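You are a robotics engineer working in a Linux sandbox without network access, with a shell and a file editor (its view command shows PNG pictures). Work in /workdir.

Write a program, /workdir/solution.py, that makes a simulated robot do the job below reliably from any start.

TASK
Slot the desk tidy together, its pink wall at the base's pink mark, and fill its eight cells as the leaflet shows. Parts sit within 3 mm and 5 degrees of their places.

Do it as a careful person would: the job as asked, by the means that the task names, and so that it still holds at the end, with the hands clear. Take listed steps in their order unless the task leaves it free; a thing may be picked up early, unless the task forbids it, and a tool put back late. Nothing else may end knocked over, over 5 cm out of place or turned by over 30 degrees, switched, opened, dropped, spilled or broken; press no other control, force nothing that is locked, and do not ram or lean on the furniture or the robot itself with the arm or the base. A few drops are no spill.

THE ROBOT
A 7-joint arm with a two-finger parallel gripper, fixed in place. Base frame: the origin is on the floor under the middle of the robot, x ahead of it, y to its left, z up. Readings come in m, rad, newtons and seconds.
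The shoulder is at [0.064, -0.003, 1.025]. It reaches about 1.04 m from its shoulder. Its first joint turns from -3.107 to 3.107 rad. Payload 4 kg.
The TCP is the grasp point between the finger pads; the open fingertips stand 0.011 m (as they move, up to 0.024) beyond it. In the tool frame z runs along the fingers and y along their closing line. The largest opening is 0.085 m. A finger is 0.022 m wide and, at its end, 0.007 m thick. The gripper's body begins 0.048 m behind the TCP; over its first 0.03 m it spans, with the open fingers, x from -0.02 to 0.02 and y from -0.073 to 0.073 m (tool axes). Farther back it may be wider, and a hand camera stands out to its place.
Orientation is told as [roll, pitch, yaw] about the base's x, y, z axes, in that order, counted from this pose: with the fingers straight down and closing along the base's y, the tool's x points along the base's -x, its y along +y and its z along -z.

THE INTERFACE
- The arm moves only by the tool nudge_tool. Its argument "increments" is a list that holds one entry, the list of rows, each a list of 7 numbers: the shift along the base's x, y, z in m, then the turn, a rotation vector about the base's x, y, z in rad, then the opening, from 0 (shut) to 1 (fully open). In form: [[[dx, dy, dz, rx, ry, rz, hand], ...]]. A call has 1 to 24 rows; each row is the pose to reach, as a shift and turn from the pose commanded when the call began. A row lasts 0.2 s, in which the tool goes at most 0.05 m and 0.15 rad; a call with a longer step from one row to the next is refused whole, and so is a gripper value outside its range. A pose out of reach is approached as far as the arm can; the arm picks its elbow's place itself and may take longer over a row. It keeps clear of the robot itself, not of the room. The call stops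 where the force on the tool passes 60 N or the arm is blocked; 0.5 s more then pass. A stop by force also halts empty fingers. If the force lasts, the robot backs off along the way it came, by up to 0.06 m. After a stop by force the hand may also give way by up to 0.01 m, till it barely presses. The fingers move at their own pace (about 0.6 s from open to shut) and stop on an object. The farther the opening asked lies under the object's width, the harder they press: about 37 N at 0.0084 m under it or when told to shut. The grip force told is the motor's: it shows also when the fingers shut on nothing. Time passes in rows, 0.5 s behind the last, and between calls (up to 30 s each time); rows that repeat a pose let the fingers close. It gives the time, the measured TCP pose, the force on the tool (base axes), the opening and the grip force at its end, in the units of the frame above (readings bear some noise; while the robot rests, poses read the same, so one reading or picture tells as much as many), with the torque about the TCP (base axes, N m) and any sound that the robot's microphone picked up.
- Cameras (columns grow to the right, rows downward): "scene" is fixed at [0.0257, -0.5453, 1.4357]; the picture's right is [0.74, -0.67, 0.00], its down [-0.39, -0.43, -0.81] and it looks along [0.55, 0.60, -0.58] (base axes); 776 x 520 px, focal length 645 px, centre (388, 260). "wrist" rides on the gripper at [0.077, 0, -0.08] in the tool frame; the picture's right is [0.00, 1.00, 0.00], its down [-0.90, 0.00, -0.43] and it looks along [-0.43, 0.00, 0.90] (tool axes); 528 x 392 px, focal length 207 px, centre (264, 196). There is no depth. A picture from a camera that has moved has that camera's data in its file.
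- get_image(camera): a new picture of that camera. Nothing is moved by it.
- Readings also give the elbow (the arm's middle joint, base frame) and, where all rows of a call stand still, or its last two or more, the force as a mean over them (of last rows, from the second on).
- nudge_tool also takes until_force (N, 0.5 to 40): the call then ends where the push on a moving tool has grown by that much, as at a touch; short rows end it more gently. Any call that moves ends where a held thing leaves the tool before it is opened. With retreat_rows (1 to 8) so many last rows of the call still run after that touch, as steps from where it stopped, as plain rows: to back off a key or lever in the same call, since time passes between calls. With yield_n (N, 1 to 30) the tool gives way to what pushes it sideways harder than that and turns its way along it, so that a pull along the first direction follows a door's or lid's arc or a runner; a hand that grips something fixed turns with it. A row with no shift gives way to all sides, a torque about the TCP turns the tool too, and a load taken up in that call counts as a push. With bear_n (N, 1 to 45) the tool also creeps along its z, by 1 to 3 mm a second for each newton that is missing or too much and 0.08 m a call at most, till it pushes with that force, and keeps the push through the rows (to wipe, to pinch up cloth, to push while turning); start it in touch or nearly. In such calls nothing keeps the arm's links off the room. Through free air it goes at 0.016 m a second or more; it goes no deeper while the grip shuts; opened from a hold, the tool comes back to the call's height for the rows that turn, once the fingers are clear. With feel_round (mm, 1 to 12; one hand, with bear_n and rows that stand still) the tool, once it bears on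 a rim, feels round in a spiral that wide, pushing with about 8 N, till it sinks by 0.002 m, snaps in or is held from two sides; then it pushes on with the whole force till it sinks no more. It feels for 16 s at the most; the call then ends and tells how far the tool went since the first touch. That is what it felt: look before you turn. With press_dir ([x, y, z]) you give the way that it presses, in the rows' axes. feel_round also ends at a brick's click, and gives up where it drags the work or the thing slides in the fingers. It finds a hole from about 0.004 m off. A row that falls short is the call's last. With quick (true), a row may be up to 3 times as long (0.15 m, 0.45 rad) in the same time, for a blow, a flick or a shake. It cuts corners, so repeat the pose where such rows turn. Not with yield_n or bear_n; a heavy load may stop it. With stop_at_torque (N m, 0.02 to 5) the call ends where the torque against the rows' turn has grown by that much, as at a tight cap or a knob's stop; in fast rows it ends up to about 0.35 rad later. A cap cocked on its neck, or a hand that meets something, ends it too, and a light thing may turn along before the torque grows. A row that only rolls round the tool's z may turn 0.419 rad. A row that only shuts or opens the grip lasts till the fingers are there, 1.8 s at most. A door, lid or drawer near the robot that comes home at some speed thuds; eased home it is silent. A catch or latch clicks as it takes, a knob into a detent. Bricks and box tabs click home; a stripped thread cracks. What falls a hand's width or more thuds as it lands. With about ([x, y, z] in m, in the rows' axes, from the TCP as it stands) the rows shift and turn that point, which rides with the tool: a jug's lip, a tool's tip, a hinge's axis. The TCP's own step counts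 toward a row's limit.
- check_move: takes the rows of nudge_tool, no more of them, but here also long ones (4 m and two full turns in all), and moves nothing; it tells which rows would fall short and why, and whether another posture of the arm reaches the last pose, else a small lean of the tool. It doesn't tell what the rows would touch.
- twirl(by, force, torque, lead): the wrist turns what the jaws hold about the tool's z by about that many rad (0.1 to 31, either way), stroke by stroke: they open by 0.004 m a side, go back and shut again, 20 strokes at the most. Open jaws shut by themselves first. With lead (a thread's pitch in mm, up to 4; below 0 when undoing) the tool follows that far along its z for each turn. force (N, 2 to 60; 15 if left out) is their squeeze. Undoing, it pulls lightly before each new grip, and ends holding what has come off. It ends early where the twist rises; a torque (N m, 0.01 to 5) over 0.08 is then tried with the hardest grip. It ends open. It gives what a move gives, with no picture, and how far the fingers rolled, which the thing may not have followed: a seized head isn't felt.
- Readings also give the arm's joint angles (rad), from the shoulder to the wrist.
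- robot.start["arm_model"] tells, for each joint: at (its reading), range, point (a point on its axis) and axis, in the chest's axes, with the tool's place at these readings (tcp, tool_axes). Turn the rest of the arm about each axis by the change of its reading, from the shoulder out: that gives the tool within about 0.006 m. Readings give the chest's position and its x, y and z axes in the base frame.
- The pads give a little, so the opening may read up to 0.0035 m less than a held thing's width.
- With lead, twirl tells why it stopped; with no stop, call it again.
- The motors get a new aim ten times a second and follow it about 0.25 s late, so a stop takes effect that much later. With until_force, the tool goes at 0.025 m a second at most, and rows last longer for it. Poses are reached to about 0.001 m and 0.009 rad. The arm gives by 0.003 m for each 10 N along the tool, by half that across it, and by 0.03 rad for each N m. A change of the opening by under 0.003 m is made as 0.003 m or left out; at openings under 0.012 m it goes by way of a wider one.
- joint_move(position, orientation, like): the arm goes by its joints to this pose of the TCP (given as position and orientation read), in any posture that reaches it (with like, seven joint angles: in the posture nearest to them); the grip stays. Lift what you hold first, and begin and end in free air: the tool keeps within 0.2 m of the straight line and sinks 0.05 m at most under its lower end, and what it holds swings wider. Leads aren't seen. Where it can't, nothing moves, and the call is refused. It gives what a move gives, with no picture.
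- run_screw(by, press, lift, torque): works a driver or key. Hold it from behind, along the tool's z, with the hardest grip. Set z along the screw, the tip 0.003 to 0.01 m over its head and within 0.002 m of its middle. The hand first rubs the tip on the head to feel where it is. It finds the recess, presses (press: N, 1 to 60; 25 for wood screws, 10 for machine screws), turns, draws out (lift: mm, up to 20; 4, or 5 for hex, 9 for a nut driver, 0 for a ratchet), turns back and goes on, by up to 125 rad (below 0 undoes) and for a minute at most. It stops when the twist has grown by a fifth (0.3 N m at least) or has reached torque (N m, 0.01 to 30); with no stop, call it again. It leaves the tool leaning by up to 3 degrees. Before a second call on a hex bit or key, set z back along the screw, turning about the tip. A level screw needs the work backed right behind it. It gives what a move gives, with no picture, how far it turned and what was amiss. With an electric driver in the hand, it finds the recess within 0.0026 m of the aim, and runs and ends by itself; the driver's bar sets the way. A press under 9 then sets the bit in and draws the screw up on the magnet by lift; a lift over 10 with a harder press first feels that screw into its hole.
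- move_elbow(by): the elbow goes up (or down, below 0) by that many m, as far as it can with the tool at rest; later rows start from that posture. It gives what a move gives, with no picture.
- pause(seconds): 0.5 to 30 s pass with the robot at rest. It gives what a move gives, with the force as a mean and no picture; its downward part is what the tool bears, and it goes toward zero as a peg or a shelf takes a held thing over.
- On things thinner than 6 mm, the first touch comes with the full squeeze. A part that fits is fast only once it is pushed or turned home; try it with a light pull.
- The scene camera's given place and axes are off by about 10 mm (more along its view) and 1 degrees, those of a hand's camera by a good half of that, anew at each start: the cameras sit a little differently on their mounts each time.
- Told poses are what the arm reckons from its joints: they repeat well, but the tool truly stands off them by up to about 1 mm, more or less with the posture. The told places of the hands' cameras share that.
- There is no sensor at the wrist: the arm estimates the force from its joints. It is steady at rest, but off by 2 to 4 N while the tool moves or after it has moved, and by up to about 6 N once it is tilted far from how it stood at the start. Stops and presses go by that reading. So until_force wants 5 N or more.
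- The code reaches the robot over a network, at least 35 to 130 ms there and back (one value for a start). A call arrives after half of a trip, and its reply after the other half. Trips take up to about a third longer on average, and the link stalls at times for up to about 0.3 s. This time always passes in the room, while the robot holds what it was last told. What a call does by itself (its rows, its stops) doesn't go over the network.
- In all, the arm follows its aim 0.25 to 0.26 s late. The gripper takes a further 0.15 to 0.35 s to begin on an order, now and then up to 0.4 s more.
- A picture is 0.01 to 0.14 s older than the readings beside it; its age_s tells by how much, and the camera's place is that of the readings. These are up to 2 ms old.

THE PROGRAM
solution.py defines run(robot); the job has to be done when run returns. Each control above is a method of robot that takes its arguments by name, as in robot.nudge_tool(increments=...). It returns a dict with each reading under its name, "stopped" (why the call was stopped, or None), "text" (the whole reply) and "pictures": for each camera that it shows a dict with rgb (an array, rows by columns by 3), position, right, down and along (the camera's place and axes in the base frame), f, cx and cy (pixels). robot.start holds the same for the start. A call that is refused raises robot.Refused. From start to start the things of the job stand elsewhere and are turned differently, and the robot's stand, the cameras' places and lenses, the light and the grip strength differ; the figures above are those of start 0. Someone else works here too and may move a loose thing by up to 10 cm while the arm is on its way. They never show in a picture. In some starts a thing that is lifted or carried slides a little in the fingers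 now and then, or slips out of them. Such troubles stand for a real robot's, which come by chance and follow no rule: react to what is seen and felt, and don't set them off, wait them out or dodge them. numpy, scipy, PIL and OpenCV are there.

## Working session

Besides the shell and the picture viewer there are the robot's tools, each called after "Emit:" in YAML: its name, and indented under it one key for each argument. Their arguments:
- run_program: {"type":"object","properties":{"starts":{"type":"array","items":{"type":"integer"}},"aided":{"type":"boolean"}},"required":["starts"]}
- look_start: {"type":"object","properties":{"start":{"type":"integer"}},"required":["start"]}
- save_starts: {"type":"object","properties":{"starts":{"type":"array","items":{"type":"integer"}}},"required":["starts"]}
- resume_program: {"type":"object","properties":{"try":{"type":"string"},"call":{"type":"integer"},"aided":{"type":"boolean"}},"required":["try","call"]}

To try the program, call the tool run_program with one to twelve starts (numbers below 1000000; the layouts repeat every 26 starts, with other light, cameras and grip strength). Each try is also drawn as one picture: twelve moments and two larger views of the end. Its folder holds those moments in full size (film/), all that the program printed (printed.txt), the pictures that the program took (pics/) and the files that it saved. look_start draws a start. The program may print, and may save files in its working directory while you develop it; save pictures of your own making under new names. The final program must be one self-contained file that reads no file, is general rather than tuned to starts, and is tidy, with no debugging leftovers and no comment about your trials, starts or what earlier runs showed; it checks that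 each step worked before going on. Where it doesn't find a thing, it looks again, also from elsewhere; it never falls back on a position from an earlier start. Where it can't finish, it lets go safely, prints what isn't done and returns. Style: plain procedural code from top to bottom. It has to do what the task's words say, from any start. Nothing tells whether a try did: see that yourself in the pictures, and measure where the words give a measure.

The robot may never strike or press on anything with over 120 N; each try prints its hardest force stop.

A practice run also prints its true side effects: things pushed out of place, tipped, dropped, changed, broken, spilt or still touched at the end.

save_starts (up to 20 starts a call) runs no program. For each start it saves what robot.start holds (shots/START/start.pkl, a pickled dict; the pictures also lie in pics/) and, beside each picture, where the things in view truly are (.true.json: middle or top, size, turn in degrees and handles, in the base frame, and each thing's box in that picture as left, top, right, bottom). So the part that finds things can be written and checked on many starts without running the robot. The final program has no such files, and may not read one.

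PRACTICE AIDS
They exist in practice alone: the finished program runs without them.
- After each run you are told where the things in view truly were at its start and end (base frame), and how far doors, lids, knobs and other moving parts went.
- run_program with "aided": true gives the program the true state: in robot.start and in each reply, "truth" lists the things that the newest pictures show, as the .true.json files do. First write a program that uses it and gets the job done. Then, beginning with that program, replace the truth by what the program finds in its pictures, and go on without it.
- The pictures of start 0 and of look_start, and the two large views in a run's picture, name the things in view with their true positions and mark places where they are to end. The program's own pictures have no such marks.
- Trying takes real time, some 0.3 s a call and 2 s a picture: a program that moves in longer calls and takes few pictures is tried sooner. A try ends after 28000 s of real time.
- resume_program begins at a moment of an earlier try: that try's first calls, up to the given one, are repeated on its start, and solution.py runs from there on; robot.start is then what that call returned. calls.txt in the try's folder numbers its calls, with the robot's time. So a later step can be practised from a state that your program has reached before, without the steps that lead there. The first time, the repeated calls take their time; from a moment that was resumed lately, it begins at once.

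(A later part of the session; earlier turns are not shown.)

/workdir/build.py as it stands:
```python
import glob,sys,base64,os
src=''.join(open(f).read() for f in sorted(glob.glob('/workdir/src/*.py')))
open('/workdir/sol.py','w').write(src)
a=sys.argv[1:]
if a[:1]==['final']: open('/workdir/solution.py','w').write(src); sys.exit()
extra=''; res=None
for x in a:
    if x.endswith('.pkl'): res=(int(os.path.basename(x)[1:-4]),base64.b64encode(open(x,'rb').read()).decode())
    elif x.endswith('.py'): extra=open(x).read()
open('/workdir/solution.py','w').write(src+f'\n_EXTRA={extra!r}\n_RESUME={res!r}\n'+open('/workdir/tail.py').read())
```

```bash
cd /workdir; cat src/e_find.py src/f_steps.py
```

```text
# ---------------------------------------------------------------- finding things

# Tool poses to look from: x and y from what is looked at, height, spin, lean and side.
CLOSE_LOOKS = [(-0.04, 0, 0.9, 0, 0, 0), (0, -0.02, 0.9, -80, 0, 0), (-0.03, 0.02, 0.9, -30, -15, 20),
               (-0.04, -0.03, 0.9, 20, 25, -20), (0, 0.02, 0.9, 80, 0, 0)]
ROUND_LOOKS = [(0, -0.04, 0.92, -80, 0, 0), (0.04, 0, 0.92, 0, 0, 0), (-0.14, 0, 0.92, 0, 20, 0),
               (0, 0.04, 0.92, 80, 0, 0)]
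WIDE_LOOKS = [(-0.03, 0.22, 1.0, 20, 15, 0), (-0.16, 0.32, 1.02, 10, 0, 0), (-0.15, 0.02, 1.04, 0, 0, 0),
              (-0.16, -0.3, 1.02, -10, 0, 0), (-0.03, -0.38, 1.0, -10, 10, 0), (-0.03, -0.2, 1.0, -10, 10, 0)]
TABLE, MAT, BASE_TOP = 0.74, 0.746, 0.761
TIDY_SEEN = 0.4


def make_parts():
    """All parts in the leaflet's order, each with its seat in the base's frame."""
    parts = []
    for colour, height, x in (('pink', 40, -48), ('yellow', 52, 0), ('teal', 64, 48)):
        parts.append(make_long_wall(colour, height))
        parts[-1].seat = shift(x * MM, 0, 0) @ turn('z', 90)
    for number, y in enumerate((0, 96, -96, 48, -48)):
        parts.append(make_cross_wall(number + 1))
        parts[-1].seat = shift(0, y * MM, 0)
    items = {one.colour: one for one in make_items()}
    for colour, x, y in (('green', 24, 72), ('orange', 24, 24), ('purple', 24, -24), ('blue', 24, -72),
                         ('black', -24, 24), ('red', -24, 72), ('yellow', -24, -24), ('teal', -24, -72)):
        parts.append(items[colour])
        parts[-1].seat = shift(x * MM, y * MM, 0)
    return parts


def make_scenery(w, middle, depth, length):
    """The mat, a slope that keeps the hand off what stands behind the mat, and the walls' racks."""
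    mat = thing('mat', 'mat', 'wood', [block('wood', (-depth / 2, depth / 2), (-length / 2, length / 2), (-6, 0))])
    slope = thing('slope', 'slope', 'wood', [piece('wood', [(depth / 2 + x, y, z) for y in (-900, 900)
                                                            for x, z in ((0, 0), (400, 0), (400, 500))])])
    mat.pose = slope.pose = middle
    scenery = [mat, slope]
    for one in known(w):
        if one.is_wall:
            scenery.append(thing('rack', 'rack', 'wood', [block('wood', (-45, 45), (-11.5, 11.5), (0, 22))]))
            scenery[-1].pose = shift(*one.pose[:2, 3], w.mat) @ turn('z', heading(one.pose[:, 0]))
    return scenery


def lookouts(w, spot, looks):
    """The tool poses for these looks at a spot, as far as the arm gets to them."""
    tools = [raised(w, tool_pose((spot[0] + x, spot[1] + y, height), *angles)) for x, y, height, *angles in looks]
    return [tool for tool in tools if strain(tool) < np.inf]


def look_from(w, tools):
    views = []
    for tool in tools:
        travel(w, tool)
        views.append(look(w))
    return views


def spot_base(w):
    """Looks for the base from high up, from one place after another."""
    for x, y in ((0, 0), (0.06, -0.15), (0.06, 0.15), (-0.1, -0.3), (-0.1, 0.3)):
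        views = look_from(w, [shift(x, y, 0) @ HOME])
        w.offset = w.offsets[-1]
        if find_base(w, views, w.base, BASE_TOP) > 0.4:
            w.base.pose = shift(*w.base.pose[:2, 3], BASE_TOP) @ turn('z', heading(w.base.pose[:, 0]))
            return views
    raise Setback('the base was not found')


def get_bearings(w):
    """Finds the base, learns from it how the camera sits and sees colours, and finds all the parts."""
    swing_home(w)
    w.mount, w.balance = MOUNT, np.ones(3)
    views = spot_base(w)
    balance_colours(w, views, w.base)
    for place in CLOSE_LOOKS:
        views += look_from(w, lookouts(w, w.base.pose[:, 3], [place]))
        calibrate(w, views, w.base, (12, 8, 4, 3, 2))
    balance_colours(w, views, w.base)
    wide = look_from(w, lookouts(w, w.base.pose[:, 3], WIDE_LOOKS))
    w.offset = np.mean(w.offsets, axis=0)
    if calibrate(w, views + wide, w.base, (6, 4, 3, 2, 2)) < 0.4:
        raise Setback('the camera could not be calibrated on the base')
    w.table, w.mat = TABLE + w.base.pose[2, 3] - BASE_TOP, MAT + w.base.pose[2, 3] - BASE_TOP
    w.scenery = make_scenery(w, *find_mat(w, views[:1] + wide))
    locate(w, views[:1] + wide, 0.2, any_pose=False)
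    w.scenery = make_scenery(w, *find_mat(w, views[:1] + wide))
    w.base.placed = True


def overlaps(one, others):
    """Whether the thing's core reaches into another thing."""
    core = apply(one.pose, one.middle + np.linspace(0, 0.7, 5)[:, None, None] * (one.corners - one.middle))
    for other in others:
        heights = apply(inverse(other.pose), core.reshape(-1, 3)) @ other.planes[:, :3].T + other.planes[:, 3]
        if (np.maximum.reduceat(heights, other.firsts, axis=1) < 0).mean(0).sum() > (0.3 if one.is_wall else 0.1):
            return True
    return False


def best_free(w, one, results):
    """The best rated of the poses in which no other thing is in its place: (rating, pose)."""
    best = (0.0, None)
    for rating, one.pose in results:
        if rating > best[0] and not overlaps(one, known(w, one)):
            best = (rating, one.pose)
    one.pose = None
    return best


def locate(w, views, least, any_pose):
    """Searches the views for all things whose place isn't known, and takes what is rated well enough."""
    for _, group in itertools.groupby([o for o in w.things if o.pose is None], lambda o: (o.kind, o.colour)):
        group = list(group)
        starts = guesses(w, views, group[0], known(w), 2 + 2 * len(group))
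        results = search(w, views, group[0], known(w), starts + [w.base.pose @ o.seat for o in group if o.moves])
        for one in group:
            rating, place = best_free(w, one, results)
            if any_pose and rating < 0.4:
                hunted = best_free(w, one, hunt(w, views, one, known(w)))
                rating, place = hunted if hunted[0] > 1.3 * rating else (rating, place)
            one.pose = place if rating > least else None
            if not any_pose and one.pose is None:
                one.last_seen = w.base.pose if place is None else place
        places = sorted((o.pose for o in group if o.pose is not None),
                        key=lambda p: np.linalg.norm(p[:3, 3] - w.base.pose[:3, 3]))
        for one, place in itertools.zip_longest(group, places):
            one.pose = place


def notice_moved(w, views):
    """Forgets the places of the loose things that the views don't show there any more, and gives these things."""
    seen = [(one, *coverage(w, views, one, known(w, one))) for one in known(w) if not one.placed and one.doubts < 3]
    moved = [one for one, share, pixels in seen if pixels > 300 and share < 0.25]
    for one in moved:
        one.doubts += 1
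        forget(one)
    return moved


def survey(w, one):
    """Looks for a lost thing: round about where it was, then all over the table, never twice from the same places."""
    move(w, upright_path(w, w.aim)[1:])
    set_opening(w, FULL_OPENING)
    aside, views = np.random.default_rng(len(w.offsets)).uniform(-0.025, 0.025, 4), []
    for centre, looks, least in ((one.last_seen, ROUND_LOOKS, 0.35), (w.base.pose, WIDE_LOOKS, 0.2)):
        if centre is not None and one.pose is None:
            views += look_from(w, lookouts(w, centre[:, 3] + aside, looks))
            refit_tidy(w, views)
            notice_moved(w, views)
            locate(w, views, least, any_pose=True)
    one.last_seen = None


def move_tidy(w, place):
    """Takes the base, with all that is on it, to be at this pose."""
    motion = place @ inverse(w.base.pose)
    for one in w.things:
        if one.placed:
            one.pose = motion @ one.pose


def refit_tidy(w, views, spans=(8, 5, 3, 2)):
    """Follows the base and the parts on it, which may have been pushed a little. Gives the share of borders found."""
    frame = [one for one in w.things if one.placed and one.kind not in ('box', 'tube')]
    copies = [SimpleNamespace(**vars(one)) for one in frame]
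    share = fit(w, views, copies, known(w, *frame), slack_of(3, 3, 0.1, yaw=1.5), spans, w.base.pose)
    if share > TIDY_SEEN:
        move_tidy(w, copies[0].pose)
    return share


def refind_tidy(w, views):
    """Follows the base and the parts on it however far they have been pushed, by the long walls if there are any."""
    before, walls = w.base.pose, [one for one in w.things if one.placed and one.kind == 'long']
    marks = [apply(one.seat, one.corners) for one in walls] or [p.corners for p in w.base.pieces[1:]]
    evidence = layer(w, views, [one.colour for one in walls] or ('hole', 'pink'), before[2, 3] + 0.03 * bool(walls))
    yaws, tried = heading(before[:, 0]) + np.arange(-45, 46, 3), []
    for guess in [before] + propose(evidence, marks, shift(0, 0, before[2, 3]), yaws, 4, 0.004):
        move_tidy(w, guess)
        tried.append((refit_tidy(w, views, (12, 8, 5, 3, 2, 2)), w.base.pose))
    share, place = max(tried, key=lambda t: t[0])
    move_tidy(w, place if share > TIDY_SEEN else before)


def refit_held_item(w, view):
    """Finds how the item sits in the fingers. It is taken to have slid only as far as that fits the picture better."""
    one, tool, best = w.held, tool_of(w, view), (0.0, 0.0, None)
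    for favour, slack, slides in (
            (1.5, slack_of(0.5, 0.3, 0.5, 0.3, 0.3, 0.5), [(0, 0, 0)]),
            (1.3, slack_of(0.7, 0.3, 3, 0.3, 0.4, 0.6), [(0, 0, 0), (0, 5, 0), (0, 10, 0)]),
            (1.0, slack_of(3, 0.3, 3, 0.3, 4, 0.6), [(0, 0, 0), (6, 0, 0), (-6, 0, 0), (0, 4, 7), (0, 4, -7)])):
        starts = [tool @ shift(x * MM, 0, z * MM) @ turn('y', pivot) @ inverse(w.grip) for x, z, pivot in slides]
        rating = best_fit(w, [view], one, known(w, one), starts, slack, (10, 6, 4, 3, 2), tool)
        best = max((favour * rating, rating, one.pose), best, key=lambda b: b[0])
    _, rating, one.pose = best
    return rating


def refit_held_wall(w, view):
    """Finds how the wall sits in the fingers. It is seen edge on, with a step in brightness at each crease."""
    one, eye, pinch, hand = w.held, camera_of(w, view)[:3, 3], w.grip[:3, 3], make_hand(0.012)
    hand.pose, rays = tool_of(w, view), apply(one.pose, one.creases) - eye
    creases = one.creases[cast([one, hand], eye, unit(rays))[0] > np.linalg.norm(rays, axis=1) - 0.001]
    steps = np.linalg.norm(cv2.Sobel(cv2.blur(np.log(shade(w, view, 'rgb') + 40), (5, 1)), -1, 0, 1, ksize=1), axis=2)
    steps = (steps / (cv2.dilate(steps, np.ones((5, 1))) + 0.05)) ** 2
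    along, down, pivot = np.mgrid[-3.5:3.6:0.25, -2:10:1 / 3, -7:7.1:0.25].reshape(3, -1)
    turns = Rotation.from_rotvec(np.outer(np.radians(pivot), (0, 1, 0))).as_matrix()
    slides = np.column_stack([along, 0 * along, -down]) * MM
    spots = (creases - pinch) @ turns.transpose(0, 2, 1) + pinch + slides[:, None]
    evidence = sample(steps, project(w, view, apply(one.pose, spots)))
    doubt = np.minimum((along / 0.8) ** 2 + (down / 0.6) ** 2 + (pivot / 0.25) ** 2,
                       13 + (along / 1.2) ** 2 + ((down - 4.5) / 2) ** 2 + (pivot / 3) ** 2)
    best = (12 * evidence.sum(1) - doubt).argmax()
    one.pose = one.pose @ pose(slides[best]) @ about(pinch, turn('y', pivot[best]))
    return evidence[best].sum() / max(len(creases), 1)


def refit_held(w, view):
    """Brings the grip up to date. Gives a rating."""
    rating = refit_held_wall(w, view) if w.held.is_wall else refit_held_item(w, view)
    if rating > 0.15:
        w.grip = inverse(w.held.pose) @ tool_of(w, view)
    return rating


def refit_loose(w, views, one):
    """Finds exactly where a thing rests whose place is roughly known. Gives a rating by the last view."""
    tried = []
    for one.pose in [one.pose, one.pose @ turn('z', 180)][:2 if one.kind == 'cross' else 1]:
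        tried.append((settle(w, views, one, known(w, one), (10, 6, 4, 3, 2)), one.pose))
    best = max(tried, key=lambda t: t[0])[1]
    return best_fit(w, views[-1:], one, known(w, one), [best], slack_of(0.3, 0.3, 0.3, 0.1, 0.1, 0.3), (2,))


# ---------------------------------------------------------------- handling

MOST_MOVES = 20


def confirm(w, views, one):
    """Checks in a new view that the thing and its neighbours are still in their places."""
    views.append(look(w))
    expected = one.pose
    if refit_loose(w, views, one) < 0.2 or not is_near(expected, one.pose, 0.012, 0.3):
        forget(one)
    moved = notice_moved(w, views[-1:]) if one.pose is not None else [one]
    if moved:
        raise Setback(f'the {moved[0].name} is not where it was')


def close_on(w, grip):
    """Shuts the fingers. A wall that they tip up may need a little lift to lie flat between them."""
    if set_opening(w, 0, grip.width - 0.0005):
        return True
    low = w.aim
    if w.reply['grip_width'] > grip.width:
        drive(w, [shift(0, 0, 0.02) @ low], touch=9)
        if set_opening(w, 0, grip.width - 0.0005):
            return True
        drive(w, [low], touch=7)
    set_opening(w, grip.opening)
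    return False


def pick(w, one, way):
    """Looks at the thing from close by, and takes it."""
    one.pose, grip, views = way.start, way.grip, []
    closing = (one.pose @ grip.reach)[:3, 1]
    slant = ((0, 0, 1) - closing[2] * closing) / (1 - closing[2] ** 2)
    rise = apply(one.pose, one.corners)[:, 2].max() + 0.012 - lowest(one.pose @ grip.reach, load_of(w))

    def above(height):
        return drawn_in(pose(slant * height) @ one.pose @ grip.reach)

    move(w, upright_path(w, w.aim)[1:])
    w.opening = grip.opening
    hover(w, shift(0, 0, 0.04) @ above(rise))
    confirm(w, views, one)
    move(w, [above(rise)])
    confirm(w, views, one)
    if not (drive(w, [above(rise - 0.004), above(0)], touch=9) and close_on(w, grip)):
        drive(w, [above(rise)])
        forget(one)
        raise Setback(f'the fingers did not get hold of the {one.name}')
    w.held, w.way, w.grip = one, way, grip.tool


def release(w, opening):
    one, w.held = w.held, None
    one.pose = measured(w) @ inverse(w.grip)
    set_opening(w, opening)


def height_over(w, place):
    """How far the held thing is above a pose."""
    return (measured(w) @ inverse(w.grip))[2, 3] - place[2, 3]


def check_held(w):
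    """Looks how the held thing sits in the fingers, and gives the view."""
    view = look(w)
    if refit_held(w, view) < 0.15:
        raise Setback(f'the {w.held.name} has shifted in the fingers')
    return view


def line_up(w, *goals):
    """Brings the held part over the tidy and to some poses in the base's frame, with a look before each."""
    hover(w, w.base.pose @ goals[0] @ w.grip)
    for goal in goals:
        if refit_tidy(w, [check_held(w)]) < TIDY_SEEN:
            raise Setback('the tidy is not where it was')
        move(w, [drawn_in(w.base.pose @ goal @ w.grip)], touch=9)


def slot_long_wall(w, seat, wiggle):
    """Leans the wall so that one edge of its tabs finds the slots, draws it home and rights it."""
    slots = pose(seat[:3, 3])

    def leaning(x, y, z, lean):
        return slots @ shift(x * MM, y * MM, z * MM) @ turn('y', -lean) @ shift(3 * MM, 0, 9 * MM) @ inverse(slots) @ seat

    def follow(*stations):
        drive(w, [w.base.pose @ leaning(*s) @ w.grip for s in stations], touch=18, step=0.003)
        return height_over(w, w.base.pose @ seat)

    line_up(w, leaning(0, 0, 35, 16), leaning(0, 0, 8, 16), leaning(0, 0, 4, 16))
    follow((0, 0, -2.3, 16), (-2, 1.2 * wiggle, -2.8, 16), (-4, -1.2 * wiggle, -3.2, 16), (-5.5, 0, -3.6, 16))
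    return follow((-4.5, 0, -4.5, 11), (-4, 0, -6, 6)) < 0.007 and follow((-3.5, 0, -8, 2), (-3, 0, -10.5, 0)) < 0.005


def slot_cross_wall(w, seat, wiggle):
    """Lowers the wall in a zigzag until its notches have found the long walls, and on as far as the fingers can."""
    def follow(*stations, **manner):
        drive(w, [w.base.pose @ shift(x * MM, 0, z * MM) @ seat @ w.grip for x, z in stations], **manner)
        return height_over(w, w.base.pose @ seat) / MM

    line_up(w, *(shift(0, 0, z * MM) @ seat for z in (60, 46, 43)))
    top, sway, short = follow((0, 31), touch=7, step=0.003), 2.5 * wiggle, short_of_seat(w.held, w.grip) / MM
    zigzag = [(x, top - down) for down, x in enumerate((sway, -sway, sway / 2, 0, 0), 1)]
    if follow(*zigzag, step=0.0015) > top - 3:
        return False
    return follow((0, short or -2), touch=10, step=0.004) < short + 4


def fill_cell(w, seat, wiggle):
    """Lowers the item into its cell until it stands."""
    line_up(w, *(shift(0, 0, z * MM) @ seat for z in (70, 66)))
    drive(w, [w.base.pose @ shift(0, 0, -0.003) @ seat @ w.grip], touch=7, step=0.005)
    return height_over(w, w.base.pose @ seat) < 0.008


def put_in(w, one, seat):
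    """Brings the held part into its seat, lets go of it there and looks how it sits."""
    insert = {'long': slot_long_wall, 'cross': slot_cross_wall}.get(one.kind, fill_cell)
    if not any(insert(w, seat, wiggle) for wiggle in (1, 1.8, -1.4)):
        raise Setback(f'the {one.name} does not go in')
    release(w, slight_opening(one))
    one.seatings += 1
    move(w, upright_path(w, w.aim)[1:])
    set_opening(w, FULL_OPENING)
    crosswise = min(lookouts(w, one.pose[:, 3], ROUND_LOOKS), key=lambda tool: abs(tool[:3, 0] @ w.aim[:3, 0]))
    views = [look(w)] + look_from(w, [crosswise])
    refit_tidy(w, views)
    inspect(w, views, one, 0.75 if one.seatings < 3 else 1)


def lower(w, goal):
    """Lowers the held thing from above a pose until it touches. Gives how far it stays above that pose."""
    hover(w, goal @ w.grip)
    drive(w, upright_path(w, shift(0, 0, -0.008) @ goal @ w.grip)[::-1], touch=7, step=0.005)
    return height_over(w, goal)


def set_down(w, one, goal):
    """Sets the held thing down in this pose."""
    hover(w, goal @ w.grip)
    if w.way.grip.width == one.width:
        check_held(w)
    if lower(w, goal) > 0.012:
        raise Setback(f'something is in the way of the {one.name}')
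    release(w, w.way.grip.opening)
    one.pose = goal


def put_aside(w):
    """Sets the held thing down on a free spot of the mat, however it hangs in the fingers."""
    one, rest = w.held, pose(rotation=w.way.goal[:3, :3])
    one.pose = measured(w) @ inverse(w.grip)
    goal = best_station(w, one, mat_places(w, one, rest), w.grip, w.way.grip.opening, known(w, one) + w.scenery, 0.012)[1]
    if goal is None:
        raise Setback(f'there is no room for the {one.name} on the mat')
    lower(w, goal)
    release(w, w.way.grip.opening)
    forget(one)


# ---------------------------------------------------------------- the job

def misfit(w, one):
    """How far the thing is from its seat, as a share of the 3 mm or 5 degrees allowed, and that seat."""
    seat = max((seat for _, seat in seats_of(w, one)), key=lambda seat: np.trace(seat[:3, :3].T @ one.pose[:3, :3]))
    miss = untwist(inverse(seat @ pose(one.middle)) @ one.pose @ pose(one.middle))
    angle = np.degrees(np.linalg.norm(miss[3:5] if one.kind == 'tube' else miss[3:]))
    return max(np.linalg.norm(miss[:3] * (1, 1, 0.6)) / 0.003, angle / 5), seat


def inspect(w, views, one, allowed):
    """Measures a part that should be in its seat, and counts it as placed if it is."""
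    starts = [one.pose, misfit(w, one)[1]]
    if best_fit(w, views, one, known(w, one), starts, slack_of(3, 3, 3, 3, 3, 3), (8, 5, 3, 2)) < 0.15:
        forget(one)
        raise Setback(f'the {one.name} is not seen in its place')
    share, seat = misfit(w, one)
    one.placed = share < allowed
    if one.placed and one.is_wall:
        one.pose = seat
        for slot in w.base.pieces:
            if slot.colour == 'hole' and abs(slot.corners[:, 0].mean() - one.seat[0, 3]) < 0.01:
                slot.colour = 'wood'


def inspect_all(w, parts):
    """Looks at the tidy from all sides and measures these parts."""
    move(w, upright_path(w, w.aim)[1:])
    set_opening(w, FULL_OPENING)
    views = look_from(w, lookouts(w, w.base.pose[:, 3], ROUND_LOOKS))
    refit_tidy(w, views)
    for one in parts:
        inspect(w, views, one, 1)


def advance(w, one):
    """Makes one move that brings the part nearer to its seat."""
    one.moves += 1
    if one.moves % 5 == 0 and one.pose is not None:
        forget(one)
    lost = [other for other in w.things if other.pose is None and (other is one or other.last_seen is not None)]
    if lost:
        survey(w, lost[0])
        if one.pose is not None and misfit(w, one)[0] < 0.75:
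            inspect_all(w, [one])
        return
    moved, way = plan_clearing(w, one, plan_step)
    if not way:
        if misfit(w, one)[0] < 1.5:
            inspect_all(w, [one])
        if not one.placed:
            raise Setback(f'there is no room to take the {one.name}')
    elif way.seating:
        seat = inverse(w.base.pose) @ way.goal
        pick(w, one, way)
        put_in(w, one, seat)
    else:
        pick(w, moved, way)
        set_down(w, moved, way.goal)


def recover(w):
    """Gets the hand up and away, looks what has been pushed, and sets down what is held."""
    if drive(w, upright_path(w, w.aim, 0.08)[1:]) or lowest(measured(w), load_of(w)) > ceiling(w) + 0.05:
        swing_home(w)
    if w.base.placed:
        refind_tidy(w, [look(w)])
    if w.held:
        put_aside(w)


def attempt(w, step, *arguments):
    """Takes a step; after a setback it says what went wrong, and recovers."""
    for _ in range(4):
        try:
            step(w, *arguments)
            return
        except (Setback, w.robot.Refused) as setback:
            print(f'Setback: {setback}.')
            step, arguments = recover, ()


def work(w):
    """Puts the parts in, in their order, until a last look shows them all in place or one of them can't be done."""
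    while not w.held:
        if not next_part(w):
            attempt(w, inspect_all, w.things[1:])
        one = next_part(w)
        if not one or one is w.base or one.moves >= MOST_MOVES:
            return
        attempt(w, advance, one)


def run(robot):
    base = make_base()
    w = SimpleNamespace(robot=robot, reply=robot.start, opening=FULL_OPENING, held=None, way=None, grip=None,
                        offset=np.zeros(3), offsets=[], table=TABLE, mat=MAT, scenery=[], base=base,
                        things=[base] + make_parts())
    w.aim = measured(w)
    for _ in range(3):
        if not base.placed:
            attempt(w, get_bearings)
    work(w)
    attempt(w, recover)
    undone = [one.name for one in w.things[1:] if not one.placed]
    print('Not in place: ' + ', '.join(undone) + '.' if undone else 'The desk tidy is put together and filled.')
```

```bash
cd /workdir; cat st.py tail.py dev.py; python st.py 025 | cut -c1-200 | head -150
```

```text
import re,sys,glob,numpy as np
def nums(s): return np.array([float(x) for x in s.split()])
for d in sorted(sum([glob.glob(f'runs/{a}*') for a in sys.argv[1:]],[])):
    print('##',d); cur=''; fin=False; worst=(0,'')
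    for l in open(d+'/log.txt'):
        l=re.sub(' +',' ',l.rstrip()); show=False
        if 'ADVANCE' in l: cur=' '.join(l.split()[3:6]).replace(' t','')
        m=re.search(r'held ([\d.]+) \[(.*?)\]',l)
        if m:
            v=nums(m[2]); show=np.abs(v[:3]).max()>2.5 or np.abs(v[3:]).max()>2 or float(m[1])<0.25
            e=re.search(r'err\[(.*?)\]',l)
            if e and np.abs(nums(e[1])*[1,1,.7]).max()>2.3: show=True
        m=re.search(r'loose .*? ([\d.]+) \[(.*?)\]',l)
        if m: v=nums(m[2]); show=np.abs(v[:3]).max()>6 or float(m[1])<0.3
        m=re.search(r'refind \[(.*?)\]',l)
        if m: show=np.abs(nums(m[1])).max()>3
        m=re.search(r'tidy ([\d.]+) \[(.*?)\]',l)
        if m: show=False
        m=re.search(r'inspect .* ([\d.]+)$',l)
        if m: show=float(m[1])<0.25
        m=re.search(r'misfit .*? ([\d.]+) \[',l)
        if m: show=0.6<float(m[1])<5 and not (3<float(m[1]) and 'cross' in l)
        m=re.search(r'LOWCOVER .* ([\d.]+) \d+',l)
        if m: show=float(m[1])<0.35
        m=re.search(r'insert (-?[\d.]+)',l) if 'cross' not in cur else None
        if m: show=abs(float(m[1]))>2.5
        if re.search('SETBACK|LETGO|NOT IN|ASIDE|REFUSED|Traceback|Error|grip False|TEXT',l) or (('located' in l or 'hunt' in l or 'search' in l) and cur) or ('located' in l and 'None' in l): show=True
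        if 'STOP' in l and 'as much as was asked' not in l and 'left' not in l: show=True
        if show: print(cur,'|',l[:140])
    print('   end',l[:100])


# ======== development wrapper
import pickle as _pk, time as _tm, traceback as _tb, sys as _sys
np.set_printoptions(suppress=True, precision=1, linewidth=200)
_L = []; _W = [None]; _S = dict(n=0, truth={}, rec=[], depth=0)
def _log(*a):
    _L.append(f"{_S['n']:4d} " + ' ' * _S['depth'] + ' '.join(str(x) for x in a))
class _Rec:
    def __init__(s, robot): s._r = robot; s.start = robot.start; s.Refused = robot.Refused; _S['rec'].append(('start', {}, s._strip(robot.start)))
    def _strip(s, r): return {k: ({c: {a: b for a, b in p.items() if a != 'rgb'} for c, p in v.items()} if k == 'pictures' else v) for k, v in r.items()}
    def __getattr__(s, name):
        def call(**kw):
            try: r = getattr(s._r, name)(**kw)
            except Exception as e:
                _log('REFUSED', name, e); _S['rec'].append((name, kw, str(e))); raise
            _S['n'] += 1; _S['rec'].append((name, kw, s._strip(r)))
            t = r.get('truth')
            if t: _S['truth'] = t['things'] if isinstance(t, dict) else t
            if r.get('stopped'): _log('STOP', r['stopped'][:150])
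            for l in r.get('text', '').split('\n'):
                if l.split(':')[0] not in r and not l.startswith('joints allow') and name == 'nudge_tool' and not r.get('stopped'): _log('TEXT', l[:170])
            return r
        return call
def _true(one):
    if one is None or one.pose is None or not _S['truth']: return ''
    c = apply(one.pose, one.middle)
    T = [t for t in _S['truth'] if (('cross' in t['name']) if one.kind == 'cross' else one.colour in t['name'].split()[:2] and ('wall' in t['name']) == (one.kind == 'long'))]
    if not T: return 'notruth'
    t = min(T, key=lambda t: np.linalg.norm(c - t['centre']))
    return f"err{(c - t['centre']) * 1000} tilt {tilt(one.pose[:3, 2]):.1f}/{t['tilt']} yaw {heading(one.pose[:, 0]):.1f}/{t['yaw']}"
def _six(m): v = untwist(m); return np.r_[v[:3] * 1000, np.degrees(v[3:])]
def _wrap(name, pre=None, post=None):
    if name not in globals(): return
    f = globals()[name]
    def g(*a, **k):
        keep = pre(*a, **k) if pre else None
        _S['depth'] += 1
        try: r = f(*a, **k)
        except Setback as e:
            if getattr(e, 'said', 0) == 0: _log('SETBACK', e); e.said = 1
            raise
        finally: _S['depth'] -= 1
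        if post: post(r, keep, *a, **k)
        return r
    globals()[name] = g
def _save(w):
    r, w.robot = w.robot, None
    try: _pk.dump(w, open(f"w{_S['n']}.pkl", 'wb'))
    finally: w.robot = r
def _adv(w, one): _W[0] = w; _save(w); _log('== ADVANCE', one.name, 't', w.reply['clock'], 'cpu', round(_tm.process_time()))
def _drv(r, k, w, way, touch=None, **kw):
    e = _six(inverse(way[-1]) @ measured(w)); d = (measured(w)[:3, 3] - way[-1][:3, 3]) * 1000
    if touch or not r or np.abs(e[:3]).max() > 1.5 or np.abs(e[3:]).max() > 0.8:
        _log('drive', r, 'touch', touch, 'miss', d, e[3:], 'F', np.array(w.reply['contact_force']), 'w', w.reply['grip_width'], *(['J', np.array(w.reply['joint angles'])] if not r and not touch else []))
def _pick(w, one, way):
    g = way.grip.tool
    _log('pick', one.name, 'at', way.start[:3, 3] * 1000, 'grip', g[:3, 3] * 1000, 'lean', round(tilt(-g[:3, 2])), 'spin', round(np.degrees(to_numbers(way.start @ way.grip.reach)[5])), 'open', way.grip.opening, 'seat' if way.seating else way.goal[:3, 3] * 1000)
def _loc(r, k, w, *a, **kw):
    for o in k: _log('located', o.name, None if o.pose is None else apply(o.pose, o.middle) * 1000, _true(o))
def _mis(r, k, w, one):
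    _log('misfit', one.name, round(r[0], 2), _six(inverse(r[1] @ pose(one.middle)) @ one.pose @ pose(one.middle)), _true(one))
_wrap('advance', _adv)
_wrap('drive', None, _drv)
_wrap('pick', _pick)
_wrap('recover', lambda w: _log('RECOVER'))
_wrap('put_aside', lambda w: _log('ASIDE'))
_wrap('refind_tidy', lambda w, *a: w.base.pose, lambda r, k, w, *a: _log('refind', _six(inverse(k) @ w.base.pose)[[0, 1, 2, 5]]))
_wrap('survey', lambda w, one: _log('SURVEY', one.name))
_wrap('inspect_all', lambda w, p: (_save(w), _log('== INSPECT', len(p), 't', w.reply['clock'], 'cpu', round(_tm.process_time()))))
_wrap('locate', lambda w, *a, **k: [o for o in w.things if o.pose is None], _loc)
for _n in ('search', 'hunt'): _wrap(_n, None, lambda r, k, w, v, one, *a, _n=_n: _log(_n, one.name, sorted([round(float(x[0]), 2) for x in r])[::-1][:8]))
for _n in ('slot_long_wall', 'slot_cross_wall', 'fill_cell'): _wrap(_n, None, lambda r, k, w, seat, *a, _n=_n: _log('insert' if r else 'NOT IN', round(height_over(w, w.base.pose @ seat) * 1000, 1)))
_wrap('calibrate', None, lambda r, k, w, v, *a: len(v) > 6 and _log('calibrate', len(v), round(r, 2), w.base.pose[:3, 3] * 1000, round(heading(w.base.pose[:, 0]), 2)))
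_wrap('set_opening', None, lambda r, k, w, o, *a: (o == 0 or not r) and _log('grip', r, w.reply['grip_width'], w.reply['grasp_force']))
_wrap('refit_loose', lambda w, v, one: one.pose, lambda r, k, w, v, one: _log('loose', one.name, round(r, 2), _six(inverse(k) @ one.pose), _true(one)))
_wrap('refit_held', lambda w, *a: w.grip, lambda r, k, w, *a: _log('held', round(r, 2), _six(k @ inverse(w.grip)), _true(w.held)))
_wrap('refit_tidy', lambda w, *a: w.base.pose, lambda r, k, w, *a: _log('tidy', round(r, 2), _six(inverse(k) @ w.base.pose)[[0, 1, 2, 5]]))
_wrap('misfit', None, _mis)
_wrap('best_fit', None, lambda r, k, w, v, one, o, st, sl, *a: _sys._getframe(2).f_code.co_name == 'inspect' and _log('inspect', one.name, round(r, 2)))
_wrap('coverage', None, lambda r, k, w, v, one, *a: _sys._getframe(2).f_code.co_name in ('<listcomp>', 'notice_moved') and r[1] > 300 and r[0] < 0.5 and _log('LOWCOVER', one.name, round(r[0], 2), round(r[1])))
exec(_EXTRA)
_run = run
def run(robot):
    try:
        if _RESUME:
            w = _pk.loads(__import__('base64').b64decode(_RESUME[1])); _S['n'] = _RESUME[0]; w.robot = _Rec(robot); work(w); attempt(w, recover)
        else: _run(_Rec(robot))
    except BaseException:
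        _log(_tb.format_exc()); print("CRASH", _L[-1][-200:] if "SystemExit" not in _L[-1] else "")
    finally:
        open('log.txt', 'w').write('\n'.join(_L) + '\n'); _pk.dump(_S['rec'], open('rec.pkl', 'wb'))
import pickle,glob,time,sys,os
import numpy as np,cv2
np.set_printoptions(suppress=True,precision=2,linewidth=190)
SRC=''.join(open(f).read() for f in sorted(glob.glob('/workdir/src/*.py')))
open('/workdir/sol.py','w').write(SRC)
from sol import *
def truths(t): return t['things'] if isinstance(t,dict) else t
def load(d):
    L=pickle.load(open(d+'/log.pkl','rb'))
    V=[make_view(p,r['grip_width']) for c,p,r,t in L if c=='wrist']
    off=np.mean([v.told[:3,3]-l[2]['position'] for v,l in zip(V,[l for l in L if l[0]=='wrist'])],0)
    w=SimpleNamespace(offset=off,mount=MOUNT.copy(),balance=np.ones(3))
    T={}
    for l in L:
        for t in truths(l[3]): T[t['name']+(str(round(t['centre'][1],2)) if 'cross' in t['name'] else '')]=t
    return w,V,T
def draw(w,view,group,others=[],sc=2,span=2):
    im=np.clip(shade(w,view,'rgb'),0,255).astype(np.uint8); im=cv2.resize(im,None,fx=sc,fy=sc,interpolation=cv2.INTER_CUBIC)
    fr=cv2.resize(shade(w,view,'free'),None,fx=sc,fy=sc); im[(fr>0.2)&(fr<0.8)]=(255,255,0)
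    for g in group:
        P,px,n,c=outline(w,view,[g],[o for o in group+others if o is not g])
        if not len(P): continue
        o,s=find_edges(w,view,px,n,c,span)
        for q,oo,ss in zip(px,o,s):
            cv2.circle(im,tuple(np.round((q+.5)*sc-.5).astype(int).tolist()),1 if sc>2 else 0,(0,255,255) if ss>0.35 and abs(oo)<1 else (255,0,0),-1)
    return im
def save(ims,cols=2,name='v/m.png'):
    h=max(i.shape[0] for i in ims); wd=max(i.shape[1] for i in ims); W=np.zeros((h*((len(ims)+cols-1)//cols),wd*cols,3),np.uint8)
    for k,i in enumerate(ims): W[k//cols*h:k//cols*h+i.shape[0],k%cols*wd:k%cols*wd+i.shape[1]]=i
    cv2.imwrite('/workdir/'+name,W[...,::-1])
kit=make_items
def true_scene(T,P):
    S=[]; b=make_base(); b.pose=P; S.append(b)
    for c,h in (('pink',40),('yellow',52),('teal',64)):
        t=T[f'long {c} wall']; o=make_long_wall(c,h); o.pose=shift(*t['centre'][:2],0.755)@turn('z',90); S.append(o)
    for k,(n,t) in enumerate([(n,t) for n,t in T.items() if 'cross' in n]):
        o=make_cross_wall(k); o.pose=shift(*t['centre'][:2],0.746); S.append(o)
    for o in kit():
        t=[t for n,t in T.items() if n.split()[0]==o.colour and 'wall' not in n][0]; o.true=t
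        if t['foot_top_z'][1]-t['foot_top_z'][0]<0.05:
            o.lying=True; o.pose=shift(*t['centre'])@turn('z',(t['yaw']+180 if o.kind=='box' else 180+(t['yaw']%180-90)))@turn('y',90)@shift(0,0,-o.top/2)
        else: o.lying=False; o.pose=shift(*t['centre'])@turn('z',t['yaw'])@shift(0,0,-o.top/2)
        S.append(o)
    return S

def crop(w,v,o,oth,sc=5,half=45):
    c=project(w,v,apply(o.pose,o.middle)).astype(int); im=draw(w,v,[o],oth,sc=sc); im=np.pad(im,((half*sc,)*2,(half*sc,)*2,(0,0)))
    c=np.clip(c,0,[527,391]); return im[c[1]*sc:(c[1]+2*half)*sc,c[0]*sc:(c[0]+2*half)*sc]

def rec_of(d):
    d=glob.glob(f'/workdir/runs/{d:03d}_*')[0] if isinstance(d,int) else d
    R=pickle.load(open(d+'/rec.pkl','rb')); return d,[r for r in R if not isinstance(r[2],str)]
class Run:
    """Views and states of a recorded try."""
    def __init__(s,d,first=0):
        s.d,s.R=rec_of(d); s.first=first
    def pic(s,n,cam='wrist'):
        p=dict(s.R[n-s.first][2]['pictures'][cam]); F=sorted(glob.glob(f'{s.d}/pics/*_{cam}.png'),key=lambda f:int(os.path.basename(f).split('_')[0])); K=[k for k in s.looks() if cam in s.R[k-s.first][2]['pictures']]
        p['rgb']=cv2.imread(F[len(F)-len(K)+K.index(n)])[...,::-1].copy(); return p
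    def view(s,n): return make_view(s.pic(n),s.R[n-s.first-1][2].get('grip_width',0.085))
    def looks(s): return [n+s.first for n,r in enumerate(s.R) if r[0]=='get_image']
    def states(s): return sorted(int(os.path.basename(f)[1:-4]) for f in glob.glob(s.d+'/w*.pkl'))
    def w(s,n): return pickle.load(open(f'{s.d}/w{n}.pkl','rb'))
class Halt(Exception): pass
class Replay:
    Refused=KeyError
    def __init__(s,run,n=0): s.run=run; s.n=n; s.start=run.R[n-run.first][2]
    def __getattr__(s,name):
        def call(**kw):
            s.n+=1
            if s.n-s.run.first>=len(s.run.R): raise Halt('end of record')
            nm,_,r=s.run.R[s.n-s.run.first]
            if nm!=name: raise Halt(f'diverged at {s.n}: {name} for {nm}')
            r=dict(r)
            if name=='get_image': r['pictures']={kw['camera']:s.run.pic(s.n,kw['camera'])}
            return r
        return call
def byname(w,n): return [o for o in w.things if o.name.startswith(n)][0]
def wire(w,v,things,sc=3,im=None,col=(0,255,0)):
    im=cv2.resize(np.clip(v.rgb*w.balance*1.2,0,255).astype(np.uint8),None,fx=sc,fy=sc,interpolation=cv2.INTER_CUBIC) if im is None else im
    for o in things:
        for p in o.pieces:
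            for q in project(w,v,apply(o.pose,p.corners)): cv2.circle(im,tuple(np.round((q+.5)*sc-.5).astype(int).tolist()),2,col,-1)
    return im
def cut(im,c,sc,hw,hh=None):
    hh=hh or hw; im=np.pad(im,((hh*sc,)*2,(hw*sc,)*2,(0,0))); c=np.clip(np.array(c).astype(int),0,[527,391]); return im[c[1]*sc:(c[1]+2*hh)*sc,c[0]*sc:(c[0]+2*hw)*sc]
import sol
def replay(r,n,hook=None,fn=None):
    """Re-runs a recorded try from a saved state; hook(name,call,w,args,result) after each refit."""
    w=r.w(n); w.robot=Replay(r,n); old={}
    def wrap(name):
        f=old[name]=getattr(sol,name)
        def g(w,*a,**k):
            res=f(w,*a,**k)
            if hook: hook(name,w.robot.n,w,a,res)
            return res
        setattr(sol,name,g)
    for name in ('refit_held','refit_tidy','refit_loose','misfit'): wrap(name)
    try: (fn or sol.work)(w)
    except Halt as e: pass
    finally:
        for k,f in old.items(): setattr(sol,k,f)
    return w
## runs/025_start43
pink wall |  33 SETBACK the pink wall slipped out of the fingers
pink wall |  46 search pink wall [0.22, 0.21, 0.17, 0.05, 0.0]
pink wall |  46 hunt pink wall [0.87, 0.87, 0.87, 0.87]
pink wall |  46 located pink wall [625.7 445.9 767.4] err[-0.3 -0.1 0.4] tilt 142.2/142 yaw -90.0/-90.0
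pink wall |  46 SETBACK there is no room to take the pink wall
pink wall |  49 SETBACK there is no room to take the pink wall
pink wall |  63 search pink wall [0.26, 0.25, 0.21, 0.09, 0.01]
pink wall |  63 hunt pink wall [0.85, 0.85, 0.85, 0.85]
pink wall |  63 located pink wall [625.8 445.8 767.7] err[-0.2 -0.2 0.7] tilt 142.4/142 yaw -90.0/-90.0
pink wall |  63 SETBACK there is no room to take the pink wall
pink wall |  66 SETBACK there is no room to take the pink wall
pink wall |  69 SETBACK there is no room to take the pink wall
pink wall |  72 SETBACK there is no room to take the pink wall
pink wall |  85 search pink wall [0.2, 0.2, 0.17, 0.0, 0.0]
pink wall |  85 hunt pink wall [0.87, 0.86, 0.86, 0.86]
pink wall |  85 located pink wall [625.7 445.9 767.5] err[-0.3 -0.1 0.5] tilt 142.2/142 yaw 90.0/-90.0
pink wall |  85 SETBACK there is no room to take the pink wall
pink wall |  88 SETBACK there is no room to take the pink wall
pink wall |  91 SETBACK there is no room to take the pink wall
pink wall |  94 SETBACK there is no room to take the pink wall
pink wall |  107 search pink wall [0.17, 0.16, 0.16, 0.15, 0.01]
pink wall |  107 hunt pink wall [0.85, 0.85, 0.85, 0.85]
pink wall |  107 located pink wall [625.8 445.9 767.4] err[-0.2 -0.1 0.4] tilt 142.3/142 yaw -90.0/-90.0
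pink wall |  107 SETBACK there is no room to take the pink wall
pink wall |  110 SETBACK there is no room to take the pink wall
pink wall |  113 SETBACK there is no room to take the pink wall
pink wall |  116 SETBACK there is no room to take the pink wall
pink wall |  129 search pink wall [0.23, 0.2, 0.2, 0.08, 0.0]
pink wall |  129 hunt pink wall [0.87, 0.87, 0.87, 0.87]
pink wall |  129 located pink wall [625.8 445.9 767.7] err[-0.2 -0.1 0.7] tilt 142.3/142 yaw 90.0/-90.0
   end  132 refind [-0.2 0. 0. 0. ]
## runs/025_start44
green bottle |  217 LETGO green bottle 14 25
green bottle |  219 SETBACK the green bottle slipped out of the fingers
green bottle |  230 search green bottle [0.72, 0.32, 0.29, 0.1, 0.08, 0.08, 0.07, 0.06]
green bottle |  230 located green bottle [470.7 -78.2 764.7] err[ 0.7 -0.2 0.7] tilt 90.0/90 yaw 61.0/153.0
orange box |  271 LETGO orange box 7 25
orange box |  273 SETBACK the orange box slipped out of the fingers
orange box |  286 search orange box [0.73, 0.73, 0.09, 0.07, 0.04, 0.04, 0.03, 0.03]
orange box |  286 located orange box [501.1 416.1 795.4] err[ 0.1 0.1 -0.6] tilt 0.0/0 yaw 8.6/9.0
purpleube |  313 LETGO purple tube 9 18
purpleube |  315 SETBACK the purple tube slipped out of the fingers
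purpleube |  326 search purple tube [0.72, 0.41, 0.21, 0.09, 0.03, 0.02, 0.02, 0.02]
purpleube |  326 located purple tube [325.3 483.6 757.9] err[ 0.3 -0.4 -0.1] tilt 90.0/90 yaw -175.7/89.0
purpleube |  364 search purple tube [0.54, 0.54, 0.04, 0.02, 0.02, 0.01, 0.01, 0.01]
purpleube |  364 located purple tube [458.9 469.6 795. ] err[-0.1 -0.4 -1. ] tilt 0.0/0 yaw 2.7/-81.0
blue box |  391 LETGO blue box 9 33
blue box |  393 SETBACK the blue box slipped out of the fingers
blue box |  406 search blue box [0.74, 0.73, 0.71, 0.05, 0.04, 0.04, 0.04, 0.03]
blue box |  406 located blue box [ 533.9 -368.9 786.2] err[-0.1 0.1 -0.8] tilt 0.0/0 yaw 60.7/-120.0
black box |  434 LETGO black box 16 20
black box |  436 SETBACK the black box slipped out of the fingers
black box |  449 search black box [0.71, 0.48, 0.13, 0.11, 0.08, 0.08, 0.08, 0.07]
black box |  449 located black box [425.7 76.4 763.5] err[-0.3 -0.6 -0.5] tilt 90.0/90 yaw 44.9/-79.0
black box |  487 search black box [0.69, 0.13, 0.09, 0.09, 0.06, 0.05, 0.04, 0.04]
black box |  487 located black box [457.3 497.5 780.9] err[ 0.3 -0.5 -1.1] tilt 0.0/0 yaw 0.2/0.0
red pot |  514 LETGO red pot 16 35
red pot |  516 SETBACK the red pot slipped out of the fingers
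red pot |  527 search red pot [0.67, 0.21, 0.05, 0.04, 0.04, 0.04, 0.04, 0.04]
red pot |  527 located red pot [ 334.8 -148.2 757.8] err[ 0.8 -0.2 -0.2] tilt 90.0/89 yaw 1.0/-84.0
red pot |  564 search red pot [0.49, 0.06, 0.04, 0.02, 0.02, 0.02, 0.02, 0.02]
red pot |  564 located red pot [ 429.8 -258.7 780.8] err[-0.2 0.3 -1.2] tilt 0.0/0 yaw 1.5/-157.0
teal stick |  611 LETGO teal stick 23 24
teal stick |  613 SETBACK the teal stick slipped out of the fingers
teal stick |  624 search teal stick [0.63, 0.04, 0.03, 0.02, 0.02, 0.01, 0.01, 0.01]
teal stick |  624 located teal stick [509.5 37.1 800.7] err[-0.5 0.1 -1.3] tilt 0.0/0 yaw -0.2/90.0
   end  638 refind [-0.2 0.3 0. -0. ]
## runs/025_start45
green bottle |  218 LETGO green bottle 18 31
green bottle |  220 SETBACK the green bottle slipped out of the fingers
green bottle |  233 search green bottle [0.42, 0.03, 0.02, 0.02, 0.02, 0.01, 0.01, 0.01]
green bottle |  233 located green bottle [581.2 -85. 803. ] err[0.2 0. 0. ] tilt 0.0/0 yaw 4.8/9.0
orange box |  261 LETGO orange box 24 29
orange box |  263 SETBACK the orange box slipped out of the fingers
orange box |  276 search orange box [0.64, 0.39, 0.18, 0.14, 0.12, 0.11, 0.1, 0.05]
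orange box |  276 located orange box [499.7 165.5 763.9] err[-0.3 0.5 -0.1] tilt 90.0/90 yaw 89.8/132.0
orange box |  313 search orange box [0.54, 0.53, 0.07, 0.04, 0.03, 0.02, 0.02, 0.02]
orange box |  313 located orange box [541.2 441.6 795.1] err[ 0.2 -0.4 -0.9] tilt 0.0/0 yaw 59.5/-120.0
purpleube |  345 insert -2.7
blue box |  364 insert -2.7
black box |  373 loose black box 0.33 [-7.8 0.1 -0.3 0. 0. 0.4] err[-7. 4.3 -2.4] tilt 0.0/0 yaw -28.8/151.0
black box |  375 loose black box 0.56 [ 6.7 -0.1 -0.6 -0. -0. -0.3] err[-1.2 1. -3. ] tilt 0.0/0 yaw -29.1/151.0
black box |  378 LETGO black box 4 28
black box |  380 SETBACK the black box slipped out of the fingers
black box |  393 search black box [0.37, 0.04, 0.04, 0.04, 0.03, 0.02, 0.0, 0.0]
black box |  393 hunt black box [0.14, 0.12, 0.1, 0.08]
black box |  393 located black box [ 587.4 -270.4 780.4] err[-0.6 0.6 -1.6] tilt 0.0/0 yaw 58.6/148.0
black box |  396 loose black box 0.33 [-7.6 0.2 -0.3 0. 0. 0. ] err[-7. 4.7 -1.9] tilt 0.0/0 yaw -31.4/148.0
black box |  398 loose black box 0.56 [ 6.3 0. -0.9 -0. -0. -0.4] err[-1.6 1.5 -2.8] tilt 0.0/0 yaw -31.7/148.0
black box |  406 insert -3.0
black box |  412 misfit black box 0.65 [ 0.7 0.2 -3. 0. -0.1 0.3] err[-2.3 0.6 -2.4] tilt 0.1/0 yaw 0.1/-180.0
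black box |  412 misfit black box 0.79 [ 2.2 -0.1 -1.5 -0. 1. 0.6] err[-0.8 0.4 -0.9] tilt 1.0/0 yaw 0.4/-180.0
black box |  425 insert -2.6
red pot |  439 LETGO red pot 2 28
red pot |  441 SETBACK the red pot slipped out of the fingers
red pot |  452 search red pot [0.38, 0.09, 0.08, 0.06, 0.03, 0.03, 0.02, 0.02]
red pot |  452 hunt red pot [0.39, 0.39, 0.38]
red pot |  452 located red pot [ 453.1 -132.6 774.2] err[ 0.1 0.4 -1.8] tilt 0.0/0 yaw -6.3/-66.0
red pot |  461 held 0.32 [-0.1 -0. 0.1 -0. 0. -0. ] err[-1.3 -1.3 -3.3] tilt 0.1/0 yaw 49.7/2.0
red pot |  471 misfit red pot 0.72 [ 1.9 -0.9 -0.9 0.1 1.2 0.3] err[-0.7 0.3 -0.2] tilt 1.2/0 yaw 50.1/3.0
yellow pot |  479 LETGO yellow pot 17 39
yellow pot |  481 SETBACK the yellow pot slipped out of the fingers
yellow pot |  494 search yellow pot [0.48, 0.2, 0.07, 0.05, 0.05, 0.05, 0.03, 0.03]
yellow pot |  494 located yellow pot [439.3 354.1 757.1] err[ 0.3 0.1 -0.9] tilt 90.0/89 yaw 38.7/-62.0
yellow pot |  532 search yellow pot [0.38, 0.37, 0.05, 0.02, 0.02, 0.02, 0.01, 0.0]
yellow pot |  532 hunt yellow pot [0.41, 0.41]
yellow pot |  532 located yellow pot [569.8 442.8 780.6] err[-0.2 -0.2 -1.4] tilt 0.0/0 yaw -1.1/10.0
teal stick |  559 LETGO teal stick 19 23
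teal stick |  561 SETBACK the teal stick slipped out of the fingers
teal stick |  574 search teal stick [0.62, 0.39, 0.15, 0.13, 0.06, 0.04, 0.04, 0.02]
teal stick |  574 located teal stick [417.9 146.8 757.1] err[-1.1 0.8 1.1] tilt 90.0/89 yaw -43.4/50.0
   end  610 refind [ 0.1 -0.1 0. 0. ]
## runs/025_start46
green bottle |  215 LETGO green bottle 5 25
green bottle |  217 SETBACK the green bottle slipped out of the fingers
green bottle |  228 search green bottle [0.56, 0.05, 0.04, 0.03, 0.03, 0.03, 0.03, 0.02]
green bottle |  228 located green bottle [ 386.1 -155. 802.4] err[ 0.1 0. -0.6] tilt 0.0/0 yaw 1.8/20.0
orange box |  255 LETGO orange box 18 23
orange box |  257 SETBACK the orange box slipped out of the fingers
orange box |  270 search orange box [0.15, 0.12, 0.1, 0.09, 0.09, 0.08, 0.08, 0.06]
orange box |  270 hunt orange box [0.79, 0.79, 0.79, 0.79]
orange box |  270 located orange box [440.6 6.1 792.7] err[ 0.6 0.1 -0.3] tilt 132.3/132 yaw -5.9/-6.0
orange box |  270 SETBACK there is no room to take the orange box
orange box |  273 SETBACK there is no room to take the orange box
orange box |  284 search orange box [0.11, 0.09, 0.08, 0.07, 0.05, 0.04, 0.03, 0.03]
orange box |  284 hunt orange box [0.79, 0.79, 0.79, 0.79]
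orange box |  284 located orange box [440.7 6.2 792.8] err[ 0.7 0.2 -0.2] tilt 132.5/132 yaw 84.9/-6.0
orange box |  284 SETBACK there is no room to take the orange box
orange box |  287 SETBACK there is no room to take the orange box
orange box |  290 SETBACK there is no room to take the orange box
orange box |  293 SETBACK there is no room to take the orange box
orange box |  304 search orange box [0.12, 0.1, 0.09, 0.09, 0.09, 0.07, 0.04, 0.04]
orange box |  304 hunt orange box [0.75, 0.75, 0.75, 0.27]
orange box |  304 located orange box [440.7 6.4 792.8] err[ 0.7 0.4 -0.2] tilt 132.4/132 yaw 174.1/-6.0
orange box |  304 SETBACK there is no room to take the orange box
orange box |  307 SETBACK there is no room to take the orange box
orange box |  310 SETBACK there is no room to take the orange box
orange box |  313 SETBACK there is no room to take the orange box
orange box |  324 search orange box [0.12, 0.12, 0.11, 0.09, 0.08, 0.05, 0.04, 0.04]
orange box |  324 hunt orange box [0.8, 0.79, 0.79, 0.16]
orange box |  324 located orange box [440.5 6.3 792.9] err[ 0.5 0.3 -0.1] tilt 132.4/132 yaw -96.3/-6.0
orange box |  324 SETBACK there is no room to take the orange box
orange box |  327 SETBACK there is no room to take the orange box
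orange box |  330 SETBACK there is no room to take the orange box
orange box |  333 SETBACK there is no room to take the orange box
orange box |  344 search orange box [0.1, 0.1, 0.09, 0.09, 0.08, 0.08, 0.04, 0.03]
orange box |  344 hunt orange box [0.76, 0.76, 0.35, 0.1]
orange box |  344 located orange box [440.6 6.4 792.7] err[ 0.6 0.4 -0.3] tilt 132.3/132 yaw 174.5/-6.0
   end  347 refind [-0.2 0.1 -0. -0. ]
```

```bash
cd /workdir; python build.py
```

```text
(no output)
```

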